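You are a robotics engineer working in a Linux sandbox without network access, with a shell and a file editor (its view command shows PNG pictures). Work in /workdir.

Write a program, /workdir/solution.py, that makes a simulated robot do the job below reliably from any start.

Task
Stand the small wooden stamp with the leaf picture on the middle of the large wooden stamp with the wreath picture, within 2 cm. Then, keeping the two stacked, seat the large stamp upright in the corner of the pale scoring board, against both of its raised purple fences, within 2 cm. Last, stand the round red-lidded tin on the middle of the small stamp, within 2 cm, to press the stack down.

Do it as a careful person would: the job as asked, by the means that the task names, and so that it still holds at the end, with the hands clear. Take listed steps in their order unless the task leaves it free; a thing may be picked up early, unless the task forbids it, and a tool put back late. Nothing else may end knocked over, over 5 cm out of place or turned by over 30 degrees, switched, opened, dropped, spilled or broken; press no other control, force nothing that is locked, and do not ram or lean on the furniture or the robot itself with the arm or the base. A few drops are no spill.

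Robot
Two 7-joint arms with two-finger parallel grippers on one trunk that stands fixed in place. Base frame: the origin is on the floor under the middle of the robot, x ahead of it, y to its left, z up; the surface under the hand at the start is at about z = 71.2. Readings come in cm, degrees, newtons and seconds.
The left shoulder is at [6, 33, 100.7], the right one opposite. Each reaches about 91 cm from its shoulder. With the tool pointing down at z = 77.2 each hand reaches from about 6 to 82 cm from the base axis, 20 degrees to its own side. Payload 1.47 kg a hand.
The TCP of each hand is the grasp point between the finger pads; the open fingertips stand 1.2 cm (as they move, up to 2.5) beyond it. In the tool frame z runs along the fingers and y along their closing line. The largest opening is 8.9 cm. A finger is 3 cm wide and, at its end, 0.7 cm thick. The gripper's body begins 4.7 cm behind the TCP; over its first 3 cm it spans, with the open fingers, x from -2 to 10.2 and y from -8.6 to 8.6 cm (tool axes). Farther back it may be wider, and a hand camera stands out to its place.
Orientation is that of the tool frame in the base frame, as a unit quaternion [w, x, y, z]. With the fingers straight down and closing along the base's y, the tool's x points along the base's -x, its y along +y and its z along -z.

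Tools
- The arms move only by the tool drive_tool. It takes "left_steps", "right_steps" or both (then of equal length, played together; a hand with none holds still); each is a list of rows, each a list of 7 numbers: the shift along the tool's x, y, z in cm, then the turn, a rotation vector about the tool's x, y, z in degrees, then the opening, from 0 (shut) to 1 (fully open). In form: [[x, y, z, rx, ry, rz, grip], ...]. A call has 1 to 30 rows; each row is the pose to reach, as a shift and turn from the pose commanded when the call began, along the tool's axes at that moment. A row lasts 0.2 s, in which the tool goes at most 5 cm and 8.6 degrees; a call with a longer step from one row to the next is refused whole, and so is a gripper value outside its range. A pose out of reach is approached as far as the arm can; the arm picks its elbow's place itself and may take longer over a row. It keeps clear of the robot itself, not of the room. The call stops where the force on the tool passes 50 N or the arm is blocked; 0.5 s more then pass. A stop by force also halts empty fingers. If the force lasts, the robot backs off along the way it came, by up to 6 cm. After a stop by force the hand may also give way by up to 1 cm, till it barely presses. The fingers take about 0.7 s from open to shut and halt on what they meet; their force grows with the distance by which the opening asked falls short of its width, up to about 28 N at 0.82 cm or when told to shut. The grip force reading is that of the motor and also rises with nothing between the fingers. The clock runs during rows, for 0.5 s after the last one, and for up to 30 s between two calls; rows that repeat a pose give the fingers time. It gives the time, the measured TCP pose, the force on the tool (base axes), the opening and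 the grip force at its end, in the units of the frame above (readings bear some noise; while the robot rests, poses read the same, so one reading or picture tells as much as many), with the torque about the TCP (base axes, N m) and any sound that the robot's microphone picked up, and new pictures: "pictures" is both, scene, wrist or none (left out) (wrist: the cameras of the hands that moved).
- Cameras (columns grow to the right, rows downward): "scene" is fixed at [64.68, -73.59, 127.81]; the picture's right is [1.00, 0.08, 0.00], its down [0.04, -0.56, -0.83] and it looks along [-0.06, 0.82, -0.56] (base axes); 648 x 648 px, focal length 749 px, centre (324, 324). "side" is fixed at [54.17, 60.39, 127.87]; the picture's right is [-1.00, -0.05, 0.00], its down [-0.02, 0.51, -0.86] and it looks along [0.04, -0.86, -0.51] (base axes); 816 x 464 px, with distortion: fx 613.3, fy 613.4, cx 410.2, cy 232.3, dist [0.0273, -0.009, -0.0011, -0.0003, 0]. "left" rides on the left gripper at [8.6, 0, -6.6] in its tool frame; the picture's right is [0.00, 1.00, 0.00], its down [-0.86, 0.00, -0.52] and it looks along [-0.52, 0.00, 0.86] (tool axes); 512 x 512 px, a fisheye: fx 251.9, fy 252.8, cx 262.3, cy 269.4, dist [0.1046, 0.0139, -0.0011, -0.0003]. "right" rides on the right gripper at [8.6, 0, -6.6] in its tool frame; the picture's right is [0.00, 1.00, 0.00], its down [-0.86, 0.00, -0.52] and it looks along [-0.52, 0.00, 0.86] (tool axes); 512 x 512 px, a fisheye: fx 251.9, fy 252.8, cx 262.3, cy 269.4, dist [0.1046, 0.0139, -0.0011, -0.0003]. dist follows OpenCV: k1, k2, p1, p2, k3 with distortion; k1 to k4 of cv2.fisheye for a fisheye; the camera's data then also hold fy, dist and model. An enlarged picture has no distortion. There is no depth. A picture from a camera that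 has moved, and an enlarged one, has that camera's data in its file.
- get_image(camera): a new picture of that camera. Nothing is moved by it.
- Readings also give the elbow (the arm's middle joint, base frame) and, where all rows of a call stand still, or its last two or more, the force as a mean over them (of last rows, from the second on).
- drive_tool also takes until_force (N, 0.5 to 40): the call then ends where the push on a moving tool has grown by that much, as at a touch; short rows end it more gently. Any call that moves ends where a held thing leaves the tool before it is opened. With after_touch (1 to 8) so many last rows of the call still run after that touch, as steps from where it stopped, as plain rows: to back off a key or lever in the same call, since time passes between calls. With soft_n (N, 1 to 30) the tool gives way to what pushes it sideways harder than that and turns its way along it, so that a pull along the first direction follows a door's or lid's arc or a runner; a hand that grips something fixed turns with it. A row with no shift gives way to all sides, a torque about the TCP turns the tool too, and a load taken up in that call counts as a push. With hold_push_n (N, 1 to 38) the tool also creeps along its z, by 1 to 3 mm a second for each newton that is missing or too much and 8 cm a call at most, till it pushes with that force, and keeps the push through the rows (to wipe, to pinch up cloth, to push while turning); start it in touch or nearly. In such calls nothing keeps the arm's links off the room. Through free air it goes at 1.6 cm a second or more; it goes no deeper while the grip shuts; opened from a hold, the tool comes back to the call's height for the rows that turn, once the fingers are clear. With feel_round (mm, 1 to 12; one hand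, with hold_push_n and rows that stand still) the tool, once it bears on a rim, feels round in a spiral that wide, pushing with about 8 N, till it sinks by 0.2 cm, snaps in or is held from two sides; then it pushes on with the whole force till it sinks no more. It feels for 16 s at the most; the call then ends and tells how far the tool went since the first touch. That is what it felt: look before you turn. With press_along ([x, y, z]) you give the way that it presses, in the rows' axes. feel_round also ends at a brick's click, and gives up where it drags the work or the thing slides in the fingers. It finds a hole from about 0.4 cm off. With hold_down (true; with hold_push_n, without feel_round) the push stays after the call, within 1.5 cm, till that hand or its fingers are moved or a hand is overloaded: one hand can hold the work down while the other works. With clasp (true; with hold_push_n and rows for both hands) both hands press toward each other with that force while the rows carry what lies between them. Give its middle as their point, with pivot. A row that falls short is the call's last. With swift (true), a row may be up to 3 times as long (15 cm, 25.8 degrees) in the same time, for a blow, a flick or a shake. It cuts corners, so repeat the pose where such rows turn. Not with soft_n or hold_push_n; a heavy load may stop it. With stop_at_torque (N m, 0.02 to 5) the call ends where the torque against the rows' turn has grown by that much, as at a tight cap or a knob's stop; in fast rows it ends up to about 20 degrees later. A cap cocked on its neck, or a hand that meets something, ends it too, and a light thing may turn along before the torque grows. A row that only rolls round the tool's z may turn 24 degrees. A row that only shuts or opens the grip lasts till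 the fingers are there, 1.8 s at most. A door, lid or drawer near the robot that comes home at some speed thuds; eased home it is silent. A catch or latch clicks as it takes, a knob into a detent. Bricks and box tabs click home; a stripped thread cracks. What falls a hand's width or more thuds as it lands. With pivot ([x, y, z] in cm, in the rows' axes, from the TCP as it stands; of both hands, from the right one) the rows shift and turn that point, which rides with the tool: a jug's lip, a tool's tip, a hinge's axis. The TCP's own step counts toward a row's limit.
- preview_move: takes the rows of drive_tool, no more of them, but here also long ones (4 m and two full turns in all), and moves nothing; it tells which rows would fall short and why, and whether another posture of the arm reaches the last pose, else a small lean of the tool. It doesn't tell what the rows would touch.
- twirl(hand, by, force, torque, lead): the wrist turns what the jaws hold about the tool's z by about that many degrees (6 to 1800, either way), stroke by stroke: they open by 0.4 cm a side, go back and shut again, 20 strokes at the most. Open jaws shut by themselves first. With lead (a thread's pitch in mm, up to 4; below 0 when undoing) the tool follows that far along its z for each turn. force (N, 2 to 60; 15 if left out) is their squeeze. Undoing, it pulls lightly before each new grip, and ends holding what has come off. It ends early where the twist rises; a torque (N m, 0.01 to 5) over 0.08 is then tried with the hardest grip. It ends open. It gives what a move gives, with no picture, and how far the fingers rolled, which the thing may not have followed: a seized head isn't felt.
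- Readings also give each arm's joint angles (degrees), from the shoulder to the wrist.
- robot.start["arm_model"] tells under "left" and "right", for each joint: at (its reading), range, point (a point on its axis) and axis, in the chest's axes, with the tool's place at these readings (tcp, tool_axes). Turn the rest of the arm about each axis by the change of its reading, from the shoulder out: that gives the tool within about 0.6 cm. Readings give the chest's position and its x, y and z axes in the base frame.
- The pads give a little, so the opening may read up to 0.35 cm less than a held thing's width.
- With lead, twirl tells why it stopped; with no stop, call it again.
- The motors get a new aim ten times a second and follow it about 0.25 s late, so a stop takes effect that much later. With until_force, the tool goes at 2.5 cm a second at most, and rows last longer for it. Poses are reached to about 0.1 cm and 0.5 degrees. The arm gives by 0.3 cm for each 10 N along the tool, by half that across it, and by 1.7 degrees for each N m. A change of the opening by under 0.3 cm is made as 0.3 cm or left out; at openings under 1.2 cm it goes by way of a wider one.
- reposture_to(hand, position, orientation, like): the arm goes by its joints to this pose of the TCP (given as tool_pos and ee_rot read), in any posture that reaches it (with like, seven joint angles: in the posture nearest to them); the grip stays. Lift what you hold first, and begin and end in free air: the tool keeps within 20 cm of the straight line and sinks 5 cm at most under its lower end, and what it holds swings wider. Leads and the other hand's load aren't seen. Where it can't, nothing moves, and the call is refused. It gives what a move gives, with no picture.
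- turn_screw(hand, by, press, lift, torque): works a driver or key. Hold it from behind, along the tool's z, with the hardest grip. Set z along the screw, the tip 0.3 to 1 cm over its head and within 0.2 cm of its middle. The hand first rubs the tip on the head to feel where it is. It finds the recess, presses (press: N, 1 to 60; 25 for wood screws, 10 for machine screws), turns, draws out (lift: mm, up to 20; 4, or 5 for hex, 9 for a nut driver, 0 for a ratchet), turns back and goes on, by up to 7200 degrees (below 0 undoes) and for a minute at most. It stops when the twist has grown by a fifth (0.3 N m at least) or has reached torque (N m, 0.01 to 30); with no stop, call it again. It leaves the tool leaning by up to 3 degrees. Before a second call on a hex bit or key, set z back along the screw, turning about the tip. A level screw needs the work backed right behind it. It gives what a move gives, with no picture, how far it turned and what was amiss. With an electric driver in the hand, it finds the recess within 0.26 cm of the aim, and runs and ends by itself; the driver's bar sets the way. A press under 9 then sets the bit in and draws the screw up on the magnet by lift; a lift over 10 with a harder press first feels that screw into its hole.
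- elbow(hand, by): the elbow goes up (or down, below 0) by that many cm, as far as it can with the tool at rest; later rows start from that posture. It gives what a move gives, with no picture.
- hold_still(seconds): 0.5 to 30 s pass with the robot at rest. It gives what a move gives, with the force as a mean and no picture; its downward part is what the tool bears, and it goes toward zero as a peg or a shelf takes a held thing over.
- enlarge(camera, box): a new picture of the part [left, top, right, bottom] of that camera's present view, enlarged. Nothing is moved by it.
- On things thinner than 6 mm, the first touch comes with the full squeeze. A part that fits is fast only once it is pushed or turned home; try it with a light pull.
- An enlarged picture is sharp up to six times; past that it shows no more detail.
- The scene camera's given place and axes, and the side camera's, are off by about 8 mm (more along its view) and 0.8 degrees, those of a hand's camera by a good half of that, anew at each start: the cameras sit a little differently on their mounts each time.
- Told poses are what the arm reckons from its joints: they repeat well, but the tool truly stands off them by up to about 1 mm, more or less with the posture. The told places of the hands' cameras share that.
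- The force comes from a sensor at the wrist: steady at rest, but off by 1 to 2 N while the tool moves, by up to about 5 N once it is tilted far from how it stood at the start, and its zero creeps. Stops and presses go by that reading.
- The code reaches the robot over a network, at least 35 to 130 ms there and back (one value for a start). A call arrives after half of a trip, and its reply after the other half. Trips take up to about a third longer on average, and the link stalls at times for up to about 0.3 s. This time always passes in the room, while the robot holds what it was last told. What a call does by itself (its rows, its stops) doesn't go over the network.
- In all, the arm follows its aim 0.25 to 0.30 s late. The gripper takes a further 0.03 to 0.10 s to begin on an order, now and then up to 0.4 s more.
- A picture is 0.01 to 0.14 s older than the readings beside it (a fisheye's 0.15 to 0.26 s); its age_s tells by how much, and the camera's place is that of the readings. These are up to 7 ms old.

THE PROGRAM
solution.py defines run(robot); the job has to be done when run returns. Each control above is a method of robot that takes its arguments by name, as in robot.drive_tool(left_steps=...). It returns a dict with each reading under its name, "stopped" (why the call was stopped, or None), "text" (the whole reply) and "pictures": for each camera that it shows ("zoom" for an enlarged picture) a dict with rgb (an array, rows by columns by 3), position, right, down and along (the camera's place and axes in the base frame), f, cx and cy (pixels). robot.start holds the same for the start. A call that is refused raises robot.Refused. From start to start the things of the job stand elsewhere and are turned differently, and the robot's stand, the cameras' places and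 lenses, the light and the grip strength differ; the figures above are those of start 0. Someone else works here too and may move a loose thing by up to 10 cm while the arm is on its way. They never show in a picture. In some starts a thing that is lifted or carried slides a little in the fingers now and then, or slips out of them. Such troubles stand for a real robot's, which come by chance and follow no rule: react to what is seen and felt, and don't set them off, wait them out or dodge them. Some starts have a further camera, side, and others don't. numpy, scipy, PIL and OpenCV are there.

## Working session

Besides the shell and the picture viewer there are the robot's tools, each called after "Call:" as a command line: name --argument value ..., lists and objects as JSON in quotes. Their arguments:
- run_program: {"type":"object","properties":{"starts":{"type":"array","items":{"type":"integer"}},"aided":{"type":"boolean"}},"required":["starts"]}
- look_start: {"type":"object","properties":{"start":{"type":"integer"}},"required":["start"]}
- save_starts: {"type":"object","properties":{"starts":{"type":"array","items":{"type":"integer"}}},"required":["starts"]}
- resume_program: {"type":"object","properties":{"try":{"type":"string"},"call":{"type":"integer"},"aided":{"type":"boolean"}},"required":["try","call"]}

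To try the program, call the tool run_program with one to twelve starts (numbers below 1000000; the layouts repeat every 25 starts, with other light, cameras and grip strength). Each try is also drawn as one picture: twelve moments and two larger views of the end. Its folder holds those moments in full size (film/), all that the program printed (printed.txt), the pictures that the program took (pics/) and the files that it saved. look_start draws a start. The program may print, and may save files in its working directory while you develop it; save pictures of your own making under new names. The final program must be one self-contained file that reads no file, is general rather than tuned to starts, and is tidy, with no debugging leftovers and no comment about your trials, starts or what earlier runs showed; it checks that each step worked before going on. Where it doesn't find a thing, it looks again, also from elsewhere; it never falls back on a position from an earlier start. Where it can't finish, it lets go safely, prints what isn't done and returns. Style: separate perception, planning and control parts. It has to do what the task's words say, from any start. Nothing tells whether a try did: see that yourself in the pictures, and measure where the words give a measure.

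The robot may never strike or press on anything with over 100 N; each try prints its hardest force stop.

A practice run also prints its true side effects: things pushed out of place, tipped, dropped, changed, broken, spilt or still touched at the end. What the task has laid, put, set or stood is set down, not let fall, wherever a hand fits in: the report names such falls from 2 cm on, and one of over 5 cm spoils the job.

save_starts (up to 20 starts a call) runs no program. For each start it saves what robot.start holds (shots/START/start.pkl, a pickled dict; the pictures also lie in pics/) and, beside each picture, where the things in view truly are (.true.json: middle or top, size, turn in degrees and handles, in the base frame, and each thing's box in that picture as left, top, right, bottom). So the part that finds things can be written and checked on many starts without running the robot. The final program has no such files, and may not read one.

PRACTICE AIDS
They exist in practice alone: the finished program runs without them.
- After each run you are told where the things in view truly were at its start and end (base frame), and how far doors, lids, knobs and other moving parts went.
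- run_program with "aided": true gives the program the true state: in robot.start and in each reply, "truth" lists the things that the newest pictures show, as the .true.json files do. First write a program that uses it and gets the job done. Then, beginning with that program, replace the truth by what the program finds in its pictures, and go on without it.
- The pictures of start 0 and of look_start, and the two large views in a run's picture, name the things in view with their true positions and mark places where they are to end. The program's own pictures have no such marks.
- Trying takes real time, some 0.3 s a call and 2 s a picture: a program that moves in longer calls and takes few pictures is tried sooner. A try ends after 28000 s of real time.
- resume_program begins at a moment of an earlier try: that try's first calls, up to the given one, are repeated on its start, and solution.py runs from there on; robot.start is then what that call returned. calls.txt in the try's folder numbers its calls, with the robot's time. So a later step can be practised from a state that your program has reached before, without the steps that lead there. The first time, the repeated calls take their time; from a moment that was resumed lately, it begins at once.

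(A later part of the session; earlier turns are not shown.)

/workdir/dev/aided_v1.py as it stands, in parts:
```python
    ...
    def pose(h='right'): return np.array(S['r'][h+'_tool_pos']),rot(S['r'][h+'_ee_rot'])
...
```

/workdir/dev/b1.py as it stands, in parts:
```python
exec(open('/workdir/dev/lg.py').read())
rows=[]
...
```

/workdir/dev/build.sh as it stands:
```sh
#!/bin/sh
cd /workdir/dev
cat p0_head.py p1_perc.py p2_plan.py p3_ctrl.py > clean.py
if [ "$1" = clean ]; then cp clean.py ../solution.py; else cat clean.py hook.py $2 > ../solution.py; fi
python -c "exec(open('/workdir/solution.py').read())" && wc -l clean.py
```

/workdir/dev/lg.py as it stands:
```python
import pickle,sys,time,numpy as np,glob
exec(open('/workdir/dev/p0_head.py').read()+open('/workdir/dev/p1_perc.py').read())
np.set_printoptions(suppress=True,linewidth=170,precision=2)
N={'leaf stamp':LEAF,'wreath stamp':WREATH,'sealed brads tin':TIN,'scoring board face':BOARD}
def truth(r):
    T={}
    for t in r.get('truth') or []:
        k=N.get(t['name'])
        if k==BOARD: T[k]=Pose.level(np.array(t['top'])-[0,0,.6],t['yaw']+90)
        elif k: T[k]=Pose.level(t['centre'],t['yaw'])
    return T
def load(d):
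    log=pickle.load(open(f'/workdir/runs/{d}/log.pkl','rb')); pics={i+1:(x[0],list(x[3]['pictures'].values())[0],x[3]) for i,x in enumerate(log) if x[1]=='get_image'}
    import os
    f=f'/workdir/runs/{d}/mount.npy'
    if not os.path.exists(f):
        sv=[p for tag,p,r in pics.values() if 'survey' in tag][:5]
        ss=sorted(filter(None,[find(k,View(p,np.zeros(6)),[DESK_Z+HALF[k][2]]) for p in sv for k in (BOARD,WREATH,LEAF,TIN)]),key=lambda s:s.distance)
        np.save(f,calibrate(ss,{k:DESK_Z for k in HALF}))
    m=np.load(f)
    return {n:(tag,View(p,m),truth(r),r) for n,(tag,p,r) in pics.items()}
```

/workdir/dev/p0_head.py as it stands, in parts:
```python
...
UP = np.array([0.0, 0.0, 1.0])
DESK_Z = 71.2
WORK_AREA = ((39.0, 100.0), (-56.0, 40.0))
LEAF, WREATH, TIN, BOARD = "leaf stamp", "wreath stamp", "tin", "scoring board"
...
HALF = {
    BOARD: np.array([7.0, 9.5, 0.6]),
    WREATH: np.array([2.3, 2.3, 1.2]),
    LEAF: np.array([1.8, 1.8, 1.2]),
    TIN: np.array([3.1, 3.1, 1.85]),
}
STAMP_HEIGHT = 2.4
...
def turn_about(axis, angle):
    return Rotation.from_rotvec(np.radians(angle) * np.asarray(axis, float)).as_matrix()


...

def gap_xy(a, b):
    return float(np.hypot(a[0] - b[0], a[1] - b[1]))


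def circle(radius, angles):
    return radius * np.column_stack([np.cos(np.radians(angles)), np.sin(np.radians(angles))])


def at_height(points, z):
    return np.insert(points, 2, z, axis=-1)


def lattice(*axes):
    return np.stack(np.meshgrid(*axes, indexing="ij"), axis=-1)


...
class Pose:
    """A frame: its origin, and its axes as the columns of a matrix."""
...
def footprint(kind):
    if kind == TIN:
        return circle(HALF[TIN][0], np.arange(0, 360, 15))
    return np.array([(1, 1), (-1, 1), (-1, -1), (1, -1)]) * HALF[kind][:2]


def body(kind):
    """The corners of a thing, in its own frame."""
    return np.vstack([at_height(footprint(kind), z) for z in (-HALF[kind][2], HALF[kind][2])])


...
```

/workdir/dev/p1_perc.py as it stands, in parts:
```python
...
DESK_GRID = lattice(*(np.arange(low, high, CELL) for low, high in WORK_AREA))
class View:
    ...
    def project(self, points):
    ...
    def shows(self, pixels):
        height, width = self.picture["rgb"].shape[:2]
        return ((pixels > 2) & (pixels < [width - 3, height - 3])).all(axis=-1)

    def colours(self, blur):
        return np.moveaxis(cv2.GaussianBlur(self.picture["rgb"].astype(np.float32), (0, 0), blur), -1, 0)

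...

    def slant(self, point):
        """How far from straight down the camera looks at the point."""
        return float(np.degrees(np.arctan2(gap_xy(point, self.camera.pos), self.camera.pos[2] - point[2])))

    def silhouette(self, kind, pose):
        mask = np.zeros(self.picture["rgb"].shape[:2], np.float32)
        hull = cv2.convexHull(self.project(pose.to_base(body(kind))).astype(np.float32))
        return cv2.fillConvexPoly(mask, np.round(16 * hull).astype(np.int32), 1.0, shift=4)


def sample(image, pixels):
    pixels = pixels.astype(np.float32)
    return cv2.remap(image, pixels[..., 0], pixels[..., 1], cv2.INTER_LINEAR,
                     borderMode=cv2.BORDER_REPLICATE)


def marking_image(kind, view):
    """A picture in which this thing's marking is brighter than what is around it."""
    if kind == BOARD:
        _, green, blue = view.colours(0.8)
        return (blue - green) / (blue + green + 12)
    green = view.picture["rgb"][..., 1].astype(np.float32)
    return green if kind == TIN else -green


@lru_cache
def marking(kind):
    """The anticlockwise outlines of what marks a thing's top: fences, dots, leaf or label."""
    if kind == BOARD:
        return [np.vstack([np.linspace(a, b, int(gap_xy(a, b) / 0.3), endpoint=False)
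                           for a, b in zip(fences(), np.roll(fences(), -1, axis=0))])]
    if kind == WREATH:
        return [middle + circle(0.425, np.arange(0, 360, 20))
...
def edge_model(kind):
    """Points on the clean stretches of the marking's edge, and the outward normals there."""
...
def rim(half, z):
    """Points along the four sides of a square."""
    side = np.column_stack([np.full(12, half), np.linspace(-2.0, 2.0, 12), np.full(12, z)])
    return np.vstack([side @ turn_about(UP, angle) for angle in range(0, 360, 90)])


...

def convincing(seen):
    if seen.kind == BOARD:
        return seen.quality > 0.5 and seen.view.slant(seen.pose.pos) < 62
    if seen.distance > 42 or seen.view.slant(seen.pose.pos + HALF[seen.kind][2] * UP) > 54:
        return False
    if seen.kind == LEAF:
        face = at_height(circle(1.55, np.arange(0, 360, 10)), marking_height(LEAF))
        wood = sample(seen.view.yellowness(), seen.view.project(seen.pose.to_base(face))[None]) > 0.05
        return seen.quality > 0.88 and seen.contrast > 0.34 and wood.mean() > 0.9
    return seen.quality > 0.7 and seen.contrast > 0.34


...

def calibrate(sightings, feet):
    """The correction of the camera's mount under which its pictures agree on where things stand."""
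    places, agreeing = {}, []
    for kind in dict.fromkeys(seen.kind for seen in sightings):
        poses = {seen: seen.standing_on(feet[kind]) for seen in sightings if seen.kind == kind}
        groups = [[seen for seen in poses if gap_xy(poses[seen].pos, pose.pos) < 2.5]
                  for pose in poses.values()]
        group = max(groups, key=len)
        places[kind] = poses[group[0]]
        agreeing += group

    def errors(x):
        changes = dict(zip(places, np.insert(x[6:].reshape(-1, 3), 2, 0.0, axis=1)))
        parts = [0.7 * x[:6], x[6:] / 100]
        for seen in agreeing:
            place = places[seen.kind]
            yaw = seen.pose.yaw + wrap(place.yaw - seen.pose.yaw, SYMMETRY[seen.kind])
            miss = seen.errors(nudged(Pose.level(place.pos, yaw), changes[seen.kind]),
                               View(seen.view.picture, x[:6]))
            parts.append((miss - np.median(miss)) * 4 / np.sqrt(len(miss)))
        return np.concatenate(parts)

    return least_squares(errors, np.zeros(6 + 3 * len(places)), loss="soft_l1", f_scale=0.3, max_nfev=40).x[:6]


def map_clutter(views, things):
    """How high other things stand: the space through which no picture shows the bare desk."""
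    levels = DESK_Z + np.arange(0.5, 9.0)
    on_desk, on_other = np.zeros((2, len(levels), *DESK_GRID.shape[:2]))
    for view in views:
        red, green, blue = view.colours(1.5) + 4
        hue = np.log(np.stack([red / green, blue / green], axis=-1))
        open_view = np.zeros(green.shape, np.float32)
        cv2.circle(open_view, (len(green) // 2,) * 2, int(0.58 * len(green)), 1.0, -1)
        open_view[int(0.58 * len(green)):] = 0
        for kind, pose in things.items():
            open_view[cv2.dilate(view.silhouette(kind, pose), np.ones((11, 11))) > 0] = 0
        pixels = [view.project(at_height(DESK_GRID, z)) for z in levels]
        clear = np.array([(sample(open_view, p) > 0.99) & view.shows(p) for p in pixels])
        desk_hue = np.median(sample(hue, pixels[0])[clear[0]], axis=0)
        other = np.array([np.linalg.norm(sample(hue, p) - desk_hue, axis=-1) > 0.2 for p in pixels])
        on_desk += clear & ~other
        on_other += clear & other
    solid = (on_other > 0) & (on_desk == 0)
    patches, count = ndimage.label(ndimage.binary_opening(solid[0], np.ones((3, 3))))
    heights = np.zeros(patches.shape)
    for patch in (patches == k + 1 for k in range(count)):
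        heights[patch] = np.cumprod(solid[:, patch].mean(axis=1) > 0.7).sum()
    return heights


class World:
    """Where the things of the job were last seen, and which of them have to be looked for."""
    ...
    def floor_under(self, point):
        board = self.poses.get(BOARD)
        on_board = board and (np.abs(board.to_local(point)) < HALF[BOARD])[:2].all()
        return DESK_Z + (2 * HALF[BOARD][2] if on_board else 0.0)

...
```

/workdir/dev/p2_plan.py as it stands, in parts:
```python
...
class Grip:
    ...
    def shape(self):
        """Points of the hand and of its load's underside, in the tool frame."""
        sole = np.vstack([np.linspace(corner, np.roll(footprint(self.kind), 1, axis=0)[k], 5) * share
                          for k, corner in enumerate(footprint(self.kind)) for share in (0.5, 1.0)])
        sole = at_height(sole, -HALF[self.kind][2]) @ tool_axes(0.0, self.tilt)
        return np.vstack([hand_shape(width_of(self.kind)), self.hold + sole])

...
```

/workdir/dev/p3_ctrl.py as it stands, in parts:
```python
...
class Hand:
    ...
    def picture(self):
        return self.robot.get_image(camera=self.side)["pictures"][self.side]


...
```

View /workdir/dev/m.png

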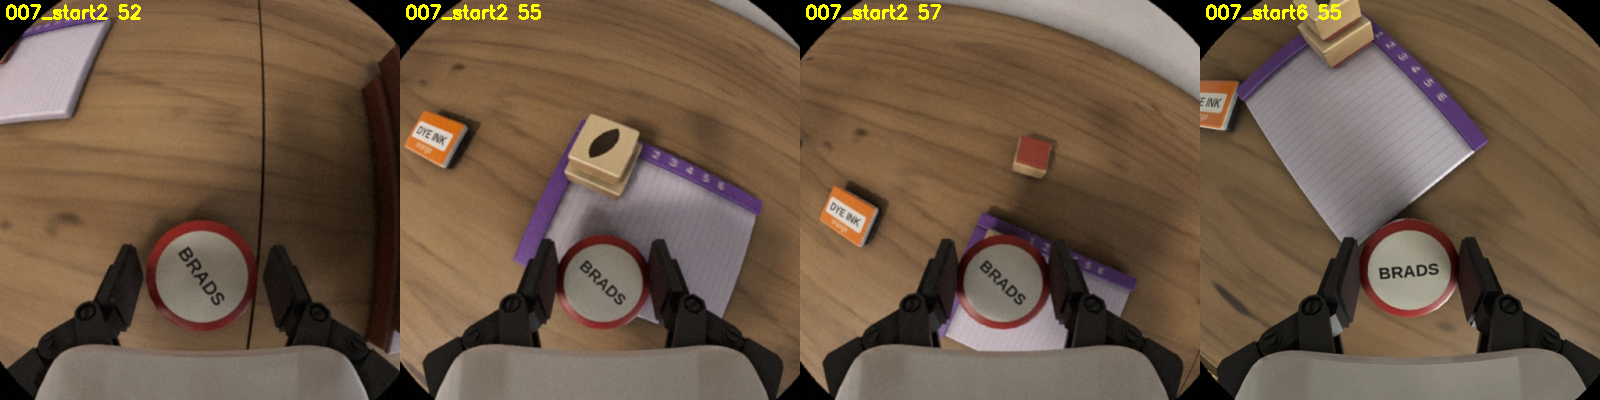

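```bash
cd /workdir; cp -r dev /tmp/dev_ctx2; python - <<'E'
import re
h=open('dev/p0_head.py').read()
h=h.replace('''def body(kind):
    """The corners of a thing, in its own frame."""
    return np.vstack([at_height(footprint(kind), z) for z in (-HALF[kind][2], HALF[kind][2])])
''','''@lru_cache
def body(kind):
    """Points along the edges of a thing's top and bottom, in its own frame."""
    corners = footprint(kind)
    edge = np.linspace(corners, np.roll(corners, 1, axis=0), 1 if kind == TIN else 4, endpoint=False)
    return np.vstack([at_height(edge.reshape(-1, 2), sign * HALF[kind][2]) for sign in (-1, 1)])
''')
h=h.replace('''def gap_xy(a, b):''','''def lean(direction):
    """The angle between a direction and straight up."""
    return float(np.degrees(np.arctan2(np.hypot(direction[0], direction[1]), direction[2])))


def gap_xy(a, b):''')
open('dev/p0_head.py','w').write(h)

p=open('dev/p1_perc.py').read()
p=p.replace('''    def slant(self, point):
        """How far from straight down the camera looks at the point."""
        return float(np.degrees(np.arctan2(gap_xy(point, self.camera.pos), self.camera.pos[2] - point[2])))
''','''    def slant(self, point):
        """How far from straight down the camera looks at the point."""
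        return lean(self.camera.pos - point)
''')
p=p.replace('''def marking_image(kind, view):''','''def logarithmic(image):
    """Evens out light and shade; the sign stays."""
    return np.sign(image) * np.log(np.abs(image) + 5)


def marking_image(kind, view):''')
p=p.replace('''    if kind == BOARD:
        plan, noise = np.clip(plan, 0.1, 0.35), 0.02
    else:
        plan, noise = np.sign(plan) * np.log(np.abs(plan) + 5), 0.15
''','''    plan, noise = (np.clip(plan, 0.1, 0.35), 0.02) if kind == BOARD else (logarithmic(plan), 0.15)
''')
p=p.replace('np.linspace(-2.0, 2.0, 12)','np.linspace(-0.87, 0.87, 12) * half')
p=p.replace('''def convincing(seen):
    if seen.kind == BOARD:
        return seen.quality > 0.5 and seen.view.slant(seen.pose.pos) < 62
''','''def convincing(seen, guess):
    if seen.kind == BOARD:
        unmoved = guess is not None and gap_xy(seen.pose.pos, guess.pos) < 1
        return seen.quality > (0.5 if unmoved else 0.72) and seen.view.slant(seen.pose.pos) < 62
''').replace('convincing(seen)\n','convincing(seen, guess)\n')
p=p.replace('''def calibrate(sightings, feet):''','''class Face:
    """A picture in which to look for a thing's marked top or, with `sole`, for a stamp's red rubber."""

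    def __init__(self, kind, view, sole):
        self.kind, self.view, self.sign = kind, view, -1 if sole else 1
        half = HALF[kind]
        if sole:
            red, green, blue = view.colours(0.8) + 5
            self.image = 2 * np.log(red / np.maximum(green, blue))
            self.probes = np.vstack([rim(half[0] - 0.15 + step, -half[2])[1::3] for step in (-0.25, 0.25)])
        else:
            self.image = cv2.GaussianBlur(logarithmic(marking_image(kind, view)), (0, 0), 0.8)
            points, normals = (part[1::3] for part in edge_model(kind))
            self.probes = np.vstack([points + step * normals for step in (-0.25, 0.25)])

    def blobs(self):
        """Points on the lines of sight to the few blobs that stand out most."""
        cell, half = 0.15, HALF[self.kind][0]
        spots = at_height(lattice(*(np.arange(low, high, cell) for low, high in WORK_AREA)), DESK_Z + 2.4)
        pixels, size = self.view.project(spots), int(2.4 * half / cell)
        peaks = cv2.morphologyEx(sample(self.image, pixels), cv2.MORPH_TOPHAT, np.ones((size, size)))
        peaks = cv2.GaussianBlur(peaks, (0, 0), 0.45 * half / cell)
        found = ((peaks == ndimage.maximum_filter(peaks, size // 2)) & self.view.shows(pixels)
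                 & (np.linalg.norm(spots - self.view.camera.pos, axis=-1) < 40))
        return spots[found][np.argsort(-peaks[found])[:8]]

    def facing(self, places, turns):
        sight = self.view.camera.pos - places
        return self.sign * (turns[:, :, 2] * sight).sum(axis=1) / np.linalg.norm(sight, axis=1)

    def agreement(self, places, turns):
        """For many poses: above zero where the face shows as it should, zero where it can't show."""
        weight = np.clip(2 * self.facing(places, turns) - 0.3, 0, 1)
        pixels = self.view.project(places[:, None] + self.probes @ turns.transpose(0, 2, 1))
        values = sample(self.image, pixels)
        inside, outside = np.split(values, 2, axis=1)
        match = (inside - outside).mean(axis=1) / 2 / np.sqrt(values.var(axis=1) + 0.15 ** 2)
        return weight * self.view.shows(pixels).all(axis=1) * np.maximum(match - 0.6, -0.2)


def find_toppled(kind, views, floor_under):
    """A thing that leans, lies on its side or is upside down, as a pose whose x is level; or None."""
    faces = [Face(kind, view, sole) for view in views for sole in ([False] if kind == TIN else [False, True])]

    def resting(states):
        """States are x, y, the height of the foot, and the yaw, pitch and roll."""
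        turns = Rotation.from_euler("ZXZ", states[:, 3:], degrees=True).as_matrix()
        return at_height(states[:, :2], states[:, 2] + (turns[:, 2] @ body(kind).T).max(axis=1)), turns

    def best(states):
        poses = resting(states)
        scores = sum(face.agreement(*poses) for face in faces)
        return scores.max(), states[scores.argmax()]

    trials = []
    for face in faces:
        rolls = [0] if face.sign < 0 or kind == TIN else range(0, 180 if kind == LEAF else 360, 90)
        for blob in face.blobs():
            feet, sight = floor_under(blob) + STAMP_HEIGHT * np.arange(2), blob - face.view.camera.pos
            states = lattice([blob[0]], [blob[1]], feet, range(0, 360, 15), range(0, 181, 18), rolls)
            states = states.reshape(-1, 6)[face.facing(*resting(states.reshape(-1, 6))) > 0.3]
            places, turns = resting(states)
            offset = places + face.sign * HALF[kind][2] * turns[:, :, 2] - blob
            states[:, :2] += (offset[:, 2:] / sight[2] * sight - offset)[:, :2]
            trials.append(best(states))
    steps = np.arange(-2, 3)
    nearby = lattice(0.2 * steps, 0.2 * steps, [0], 6 * steps, 6 * steps, [0]).reshape(-1, 6)
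    trials = sorted(trials, key=lambda trial: -trial[0])[:5]
    for scale in (1.0, 1.0, 0.5, 0.25):
        trials = [best(state + scale * nearby) for _, state in trials]
    score, state = max(trials, key=lambda trial: trial[0], default=(0.0, None))
    if score < 0.2:
        return None
    places, turns = resting(state[None] * [1, 1, 1, 1, 1, 0])
    return Pose(places[0], turns[0])


def calibrate(sightings, feet):''')
open('dev/p1_perc.py','w').write(p)
E
cat > dev/b2.py <<'E'
src=open('/workdir/dev/lg.py').read().replace("open('/workdir/dev/p1_perc.py').read()","open('/workdir/dev/p1_perc.py').read().replace('    if score < 0.2:','    print(\"   score %.2f\"%score,state)\\n    if score < 0.2:')")
exec(src)
for d,ns,kinds in (('007_start8',(22,24,30,32),(LEAF,WREATH,TIN)),('007_start7',(47,49,51,55),(LEAF,WREATH)),('007_start2',(57,63),(LEAF,))):
    L=load(d); ns=[n for n in ns if n in L]; w=World(); w.poses[BOARD]=L[ns[0]][2][BOARD]
    for k in kinds:
        t=[(x['centre'],x['yaw'],x['tilt']) for x in L[ns[0]][3]['truth'] if N.get(x['name'])==k]
        t0=time.time(); P=find_toppled(k,[L[n][1] for n in ns],w.floor_under)
        print(d,ns,k,t,'->',P and (P.pos,round(P.yaw),round(lean(P.rot[:,2]))),'%.1fs'%(time.time()-t0))
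E
python dev/b2.py
```

```text
   score 0.45 [ 64.73   2.48  71.2  120.    96.     0.  ]
007_start8 [22, 24, 30, 32] leaf stamp [([64.7, 2.4, 73.0], -151.0, 90)] -> (array([64.73,  2.48, 73.12]), 120, 96) 1.8s
   score 0.00 [ 54.32 -49.35  71.2  -33.    39.     0.  ]
007_start8 [22, 24, 30, 32] wreath stamp [([58.6, -10.3, 72.4], 29.0, 0)] -> None 2.4s
   score 0.28 [ 48.46 -21.13  71.2  339.    30.     0.  ]
007_start8 [22, 24, 30, 32] tin [([48.1, -21.8, 73.0], -65.0, 0)] -> (array([ 48.46, -21.13,  74.35]), -21, 30) 0.7s
   score 1.08 [ 76.78  -5.35  72.4   37.5  180.     0.  ]
007_start7 [47, 49, 51, 55] leaf stamp [([76.8, -5.2, 73.6], 38.0, 180)] -> (array([76.78, -5.35, 73.6 ]), 38, 180) 1.8s
   score 0.00 [ 75.83 -49.52  71.2  222.   127.5    0.  ]
007_start7 [47, 49, 51, 55] wreath stamp [([69.5, -6.2, 73.0], 94.0, 20)] -> None 2.4s
   score 0.65 [ 94.05   2.25  71.2   10.5  183.     0.  ]
007_start2 [57, 63] leaf stamp [([94.2, 2.1, 72.4], -169.0, 180)] -> (array([94.05,  2.25, 72.49]), 10, 177) 0.7s
```

```bash
cd /workdir; cat > dev/b3.py <<'E'
exec(open('/workdir/dev/lg.py').read())
for d,ns,kinds in (('007_start8',(22,24,30,32),(WREATH,TIN)),('007_start5',(3,5,7,9,11),(LEAF,WREATH,TIN))):
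    L=load(d)
    for k in kinds:
      for n in ns:
        v,T=L[n][1:3]
        if k not in T: continue
        f=Face(k,v,False); P=T[k]
        a=[f.agreement(P.pos[None],(P.rot@turn_about(UP,r))[None])[0] for r in (0,90,180,270)]
        top=P.pos+HALF[k][2]*UP; s=top-v.camera.pos; on=top+s*(73.6-top[2])/s[2]
        b=f.blobs(); dd=np.linalg.norm(b-on,axis=1)
        print(d,n,k,'agree',np.round(a,2),'blob rank',dd.argmin(),'dist %.2f'%dd.min(),'range %.0f slant %.0f'%(np.linalg.norm(s),v.slant(top)),len(f.probes))
E
python dev/b3.py
```

```text
007_start8 22 wreath stamp agree [ 0.27  0.18 -0.18  0.07] blob rank 3 dist 3.40 range 24 slant 21 52
007_start8 24 wreath stamp agree [ 0.3   0.15 -0.18  0.05] blob rank 6 dist 2.86 range 26 slant 37 52
007_start8 30 wreath stamp agree [ 0.29  0.25 -0.2   0.11] blob rank 6 dist 5.86 range 21 slant 12 52
007_start8 32 wreath stamp agree [ 0.25  0.11 -0.2   0.01] blob rank 3 dist 3.78 range 33 slant 37 52
007_start8 22 tin agree [-0.2 -0.2 -0.2 -0.2] blob rank 0 dist 0.35 range 31 slant 47 48
007_start8 24 tin agree [0.36 0.36 0.36 0.36] blob rank 0 dist 0.06 range 20 slant 1 48
007_start8 30 tin agree [-0. -0. -0. -0.] blob rank 3 dist 6.04 range 28 slant 46 48
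007_start8 32 tin agree [-0.19 -0.19 -0.19 -0.19] blob rank 0 dist 7.90 range 41 slant 52 48
007_start5 3 leaf stamp agree [ 0.33 -0.2   0.33 -0.2 ] blob rank 6 dist 0.27 range 26 slant 15 44
007_start5 5 leaf stamp agree [ 0.28 -0.2   0.28 -0.2 ] blob rank 5 dist 3.89 range 41 slant 45 44
007_start5 7 leaf stamp agree [-0.2 -0.2 -0.2 -0.2] blob rank 2 dist 9.11 range 38 slant 46 44
007_start5 9 leaf stamp agree [ 0.14 -0.2   0.14 -0.2 ] blob rank 4 dist 5.82 range 23 slant 24 44
007_start5 11 leaf stamp agree [ 0.34 -0.2   0.34 -0.2 ] blob rank 6 dist 0.14 range 29 slant 19 44
007_start5 3 wreath stamp agree [ 0.27  0.17 -0.12  0.11] blob rank 1 dist 3.28 range 27 slant 21 52
007_start5 5 wreath stamp agree [ 0.28  0.19 -0.11  0.11] blob rank 5 dist 4.10 range 33 slant 28 52
007_start5 7 wreath stamp agree [ 0.09 -0.02 -0.15 -0.08] blob rank 5 dist 3.65 range 30 slant 25 52
007_start5 9 wreath stamp agree [ 0.03 -0.07 -0.2  -0.14] blob rank 4 dist 3.07 range 23 slant 19 52
007_start5 11 wreath stamp agree [ 0.23  0.12 -0.06  0.11] blob rank 5 dist 3.41 range 36 slant 41 52
007_start5 3 tin agree [-0.2 -0.2 -0.2 -0.2] blob rank 1 dist 0.96 range 37 slant 49 48
007_start5 5 tin agree [0.31 0.31 0.31 0.31] blob rank 1 dist 0.30 range 31 slant 27 48
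007_start5 7 tin agree [-0. -0. -0. -0.] blob rank 1 dist 13.34 range 40 slant 51 48
007_start5 9 tin agree [-0. -0. -0. -0.] blob rank 2 dist 4.45 range 36 slant 55 48
007_start5 11 tin agree [-0. -0. -0. -0.] blob rank 3 dist 19.19 range 49 slant 58 48
```

```bash
cd /workdir; python - <<'E'
p=open('dev/p1_perc.py').read()
p=p.replace('''    def colours(self, blur):''','''    def shows_clear(self, pixels):
        """Whether the pixels lie in the lens's circle and clear of the open fingers and the palm."""
        x, y = np.moveaxis(pixels / self.picture["rgb"].shape[1::-1] - 0.5, -1, 0)
        return self.shows(pixels) & (np.hypot(x, y) < 0.58) & (y < np.where(np.abs(x) < 0.13, 0.35, 0.1))

    def colours(self, blur):''')
p=p.replace('''        pixels, size = self.view.project(spots), int(2.4 * half / cell)
''','''        pixels = self.view.project(spots)
        size = int((1.7 if self.sign > 0 and self.kind != TIN else 2.4 * half) / cell)
''')
p=p.replace('''(peaks == ndimage.maximum_filter(peaks, size // 2)) & self.view.shows(pixels)''','''(peaks == ndimage.maximum_filter(peaks, 11)) & self.view.shows_clear(pixels)''')
p=p.replace("weight * self.view.shows(pixels).all(axis=1)","weight * self.view.shows_clear(pixels).all(axis=1)")
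p=p.replace('''        open_view = np.zeros(green.shape, np.float32)
        cv2.circle(open_view, (len(green) // 2,) * 2, int(0.58 * len(green)), 1.0, -1)
        open_view[int(0.58 * len(green)):] = 0
        for kind, pose in things.items():
            open_view[cv2.dilate(view.silhouette(kind, pose), np.ones((11, 11))) > 0] = 0
        pixels = [view.project(at_height(DESK_GRID, z)) for z in levels]
        clear = np.array([(sample(open_view, p) > 0.99) & view.shows(p) for p in pixels])
        desk_hue = np.median(sample(hue, pixels[0])[clear[0]], axis=0)
        other = np.array([np.linalg.norm(sample(hue, p) - desk_hue, axis=-1) > 0.2 for p in pixels])
''','''        hidden = cv2.dilate(sum((view.silhouette(*thing) for thing in things.items()), 0 * green),
                            np.ones((11, 11)))
        pixels = [view.project(at_height(DESK_GRID, z)) for z in levels]
        clear = np.array([(sample(hidden, p) == 0) & view.shows_clear(p) for p in pixels])
        desk = np.median(sample(tint, pixels[0])[clear[0]], axis=0)
        unlike = cv2.morphologyEx(np.linalg.norm(tint - desk, axis=-1), cv2.MORPH_CLOSE, np.ones((7, 7)))
        other = np.array([sample(unlike, p) > 0.2 for p in pixels])
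''').replace("hue = np.log(np.stack([red / green, blue / green], axis=-1))","tint = np.log(np.stack([red / green, blue / green, green ** 0.2], axis=-1))")
open('dev/p1_perc.py','w').write(p)
E
python dev/b3.py | cut -c1-110 | grep -v tin; python dev/b2.py; cat dev/clut.py
```

```text
007_start8 22 wreath stamp agree [ 0.  0. -0.  0.] blob rank 2 dist 3.06 range 24 slant 21 52
007_start8 24 wreath stamp agree [ 0.3   0.15 -0.18  0.05] blob rank 0 dist 0.35 range 26 slant 37 52
007_start8 30 wreath stamp agree [ 0.  0. -0.  0.] blob rank 0 dist 0.21 range 21 slant 12 52
007_start8 32 wreath stamp agree [ 0.  0. -0.  0.] blob rank 5 dist 12.22 range 33 slant 37 52
007_start5 3 leaf stamp agree [ 0.33 -0.2   0.33 -0.2 ] blob rank 0 dist 0.14 range 26 slant 15 44
007_start5 5 leaf stamp agree [ 0.28 -0.2   0.28 -0.2 ] blob rank 2 dist 3.97 range 41 slant 45 44
007_start5 7 leaf stamp agree [-0. -0. -0. -0.] blob rank 4 dist 16.87 range 38 slant 46 44
007_start5 9 leaf stamp agree [ 0. -0.  0. -0.] blob rank 5 dist 13.34 range 23 slant 24 44
007_start5 11 leaf stamp agree [ 0. -0.  0. -0.] blob rank 0 dist 0.14 range 29 slant 19 44
007_start5 3 wreath stamp agree [ 0.27  0.17 -0.12  0.11] blob rank 0 dist 0.50 range 27 slant 21 52
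007_start5 5 wreath stamp agree [ 0.28  0.19 -0.11  0.11] blob rank 0 dist 0.16 range 33 slant 28 52
007_start5 7 wreath stamp agree [ 0.09 -0.02 -0.15 -0.08] blob rank 2 dist 3.20 range 30 slant 25 52
007_start5 9 wreath stamp agree [ 0. -0. -0. -0.] blob rank 6 dist 5.48 range 23 slant 19 52
007_start5 11 wreath stamp agree [ 0.  0. -0.  0.] blob rank 4 dist 9.74 range 36 slant 41 52
   score 0.30 [ 64.73   2.48  71.2  120.    94.5    0.  ]
007_start8 [22, 24, 30, 32] leaf stamp [([64.7, 2.4, 73.0], -151.0, 90)] -> (array([64.73,  2.48, 73.09]), 120, 94) 2.3s
   score 0.34 [ 58.7 -10.4  71.2   9.   -3.  270. ]
007_start8 [22, 24, 30, 32] wreath stamp [([58.6, -10.3, 72.4], 29.0, 0)] -> (array([ 58.7 , -10.4 ,  72.52]), 9, 3) 2.6s
   score 0.36 [ 48.11 -21.81  71.2   12.     0.     0.  ]
007_start8 [22, 24, 30, 32] tin [([48.1, -21.8, 73.0], -65.0, 0)] -> (array([ 48.11, -21.81,  73.05]), 12, 0) 0.6s
   score 0.93 [ 76.73  -5.3   72.4   37.5  180.     0.  ]
007_start7 [47, 49, 51, 55] leaf stamp [([76.8, -5.2, 73.6], 38.0, 180)] -> (array([76.73, -5.3 , 73.6 ]), 38, 180) 1.7s
   score 0.86 [ 69.54  -6.25  71.2  271.5   19.5  180.  ]
007_start7 [47, 49, 51, 55] wreath stamp [([69.5, -6.2, 73.0], 94.0, 20)] -> (array([69.54, -6.25, 73.1 ]), -89, 19) 2.4s
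   score 0.65 [ 94.05   2.25  71.2   10.5  183.     0.  ]
007_start2 [57, 63] leaf stamp [([94.2, 2.1, 72.4], -169.0, 180)] -> (array([94.05,  2.25, 72.49]), 10, 177) 0.7s
import sys,pickle
exec(open('/workdir/dev/clean.py').read())
N={'leaf stamp':LEAF,'wreath stamp':WREATH,'sealed brads tin':TIN,'scoring board face':BOARD}
ims=[]
for d in sys.argv[1:]:
    log=pickle.load(open(d+'/log.pkl','rb')); rs=[r for tag,name,kw,r in log if name=='get_image' and 'survey' in tag][:5]
    pics=[r['pictures']['right'] for r in rs]; feet={k:DESK_Z for k in HALF}
    S=sorted(filter(None,[find(k,View(p,np.zeros(6)),[DESK_Z+HALF[k][2]]) for p in pics for k in HALF]),key=lambda s:s.distance)
    m=calibrate(S,feet); views=[View(p,m) for p in pics]; things={}
    for r in rs:
        for t in r['truth']:
            k=N.get(t['name'])
            if k==BOARD: things[k]=Pose.level(np.array(t['top'])-[0,0,.6],t['yaw']+90)
            elif k: things[k]=Pose.level(t['centre'],t['yaw'])
    H=map_clutter(views,things); lab,n=ndimage.label(H>0)
    print(d,[(np.round(DESK_GRID[lab==k+1].min(0)).tolist(),np.round(DESK_GRID[lab==k+1].max(0)).tolist(),H[lab==k+1].max()) for k in range(n)])
    im=np.median([sample(v.picture['rgb'],v.project(at_height(DESK_GRID,DESK_Z))) for v in views[1:]],axis=0).astype(np.uint8)
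    im=cv2.resize(im,None,fx=2,fy=2); h=cv2.resize(H,None,fx=2,fy=2,interpolation=cv2.INTER_NEAREST)
    cs,_=cv2.findContours((h>0).astype(np.uint8),cv2.RETR_LIST,cv2.CHAIN_APPROX_NONE); cv2.drawContours(im,cs,-1,(0,255,0),1)
    im=np.ascontiguousarray(im[::-1,::-1]); cv2.putText(im,d.split('_')[-1],(3,14),0,.5,(255,255,0),1); ims.append(im)
while len(ims)%4: ims.append(np.zeros_like(ims[0]))
cv2.imwrite('/workdir/dev/m.png',np.vstack([np.hstack(ims[i:i+4]) for i in range(0,len(ims),4)])[...,::-1])
```

```bash
cd /workdir; dev/build.sh >/dev/null; python dev/clut.py runs/006* runs/007_start{2,4,5,6,7,8,9,10,11,12} | cut -c1-260
```

```text
runs/006_start1 [([39.0, 2.0], [40.0, 3.0], np.float64(3.0)), ([40.0, -56.0], [48.0, -37.0], np.float64(7.0)), ([55.0, -56.0], [82.0, -46.0], np.float64(9.0)), ([80.0, 12.0], [84.0, 19.0], np.float64(2.0))]
runs/006_start3 [([41.0, -56.0], [46.0, -41.0], np.float64(5.0)), ([54.0, -56.0], [82.0, -46.0], np.float64(9.0)), ([73.0, 8.0], [78.0, 16.0], np.float64(2.0))]
runs/007_start2 [([42.0, -56.0], [46.0, -40.0], np.float64(4.0)), ([54.0, -56.0], [82.0, -42.0], np.float64(9.0)), ([76.0, 16.0], [82.0, 24.0], np.float64(2.0))]
runs/007_start4 [([39.0, 8.0], [40.0, 10.0], np.float64(3.0)), ([40.0, -56.0], [48.0, -36.0], np.float64(7.0)), ([54.0, -56.0], [83.0, -42.0], np.float64(9.0)), ([80.0, 16.0], [86.0, 24.0], np.float64(2.0))]
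runs/007_start5 [([39.0, 8.0], [40.0, 10.0], np.float64(3.0)), ([55.0, -56.0], [82.0, -48.0], np.float64(9.0)), ([74.0, 4.0], [78.0, 10.0], np.float64(2.0))]
runs/007_start6 [([39.0, 8.0], [40.0, 10.0], np.float64(3.0)), ([40.0, -56.0], [48.0, -36.0], np.float64(7.0)), ([54.0, -56.0], [82.0, -42.0], np.float64(9.0)), ([68.0, 17.0], [73.0, 24.0], np.float64(2.0))]
runs/007_start7 [([39.0, -0.0], [40.0, 3.0], np.float64(3.0)), ([55.0, -56.0], [82.0, -47.0], np.float64(9.0)), ([76.0, 12.0], [82.0, 19.0], np.float64(2.0))]
runs/007_start8 [([39.0, 0.0], [40.0, 2.0], np.float64(2.0)), ([42.0, -56.0], [46.0, -40.0], np.float64(6.0)), ([54.0, -56.0], [83.0, -46.0], np.float64(9.0)), ([68.0, 12.0], [73.0, 20.0], np.float64(3.0))]
runs/007_start9 [([39.0, 8.0], [40.0, 8.0], np.float64(3.0)), ([55.0, -56.0], [83.0, -42.0], np.float64(9.0)), ([73.0, 12.0], [78.0, 20.0], np.float64(2.0))]
runs/007_start10 [([39.0, -10.0], [44.0, 2.0], np.float64(6.0)), ([39.0, 8.0], [44.0, 12.0], np.float64(4.0)), ([42.0, -56.0], [48.0, -38.0], np.float64(7.0)), ([60.0, -56.0], [88.0, -42.0], np.float64(9.0)), ([75.0, 17.0], [80.0, 24.0], np.float64(2.0))]
runs/007_start11 [([40.0, -56.0], [44.0, -40.0], np.float64(5.0)), ([54.0, -56.0], [82.0, -42.0], np.float64(9.0)), ([79.0, 17.0], [84.0, 24.0], np.float64(2.0))]
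runs/007_start12 [([39.0, -10.0], [44.0, 2.0], np.float64(5.0)), ([39.0, 8.0], [44.0, 12.0], np.float64(3.0)), ([42.0, -56.0], [47.0, -44.0], np.float64(7.0)), ([60.0, -56.0], [88.0, -42.0], np.float64(9.0)), ([78.0, 6.0], [83.0, 13.0], np.float64(2.0))]
```

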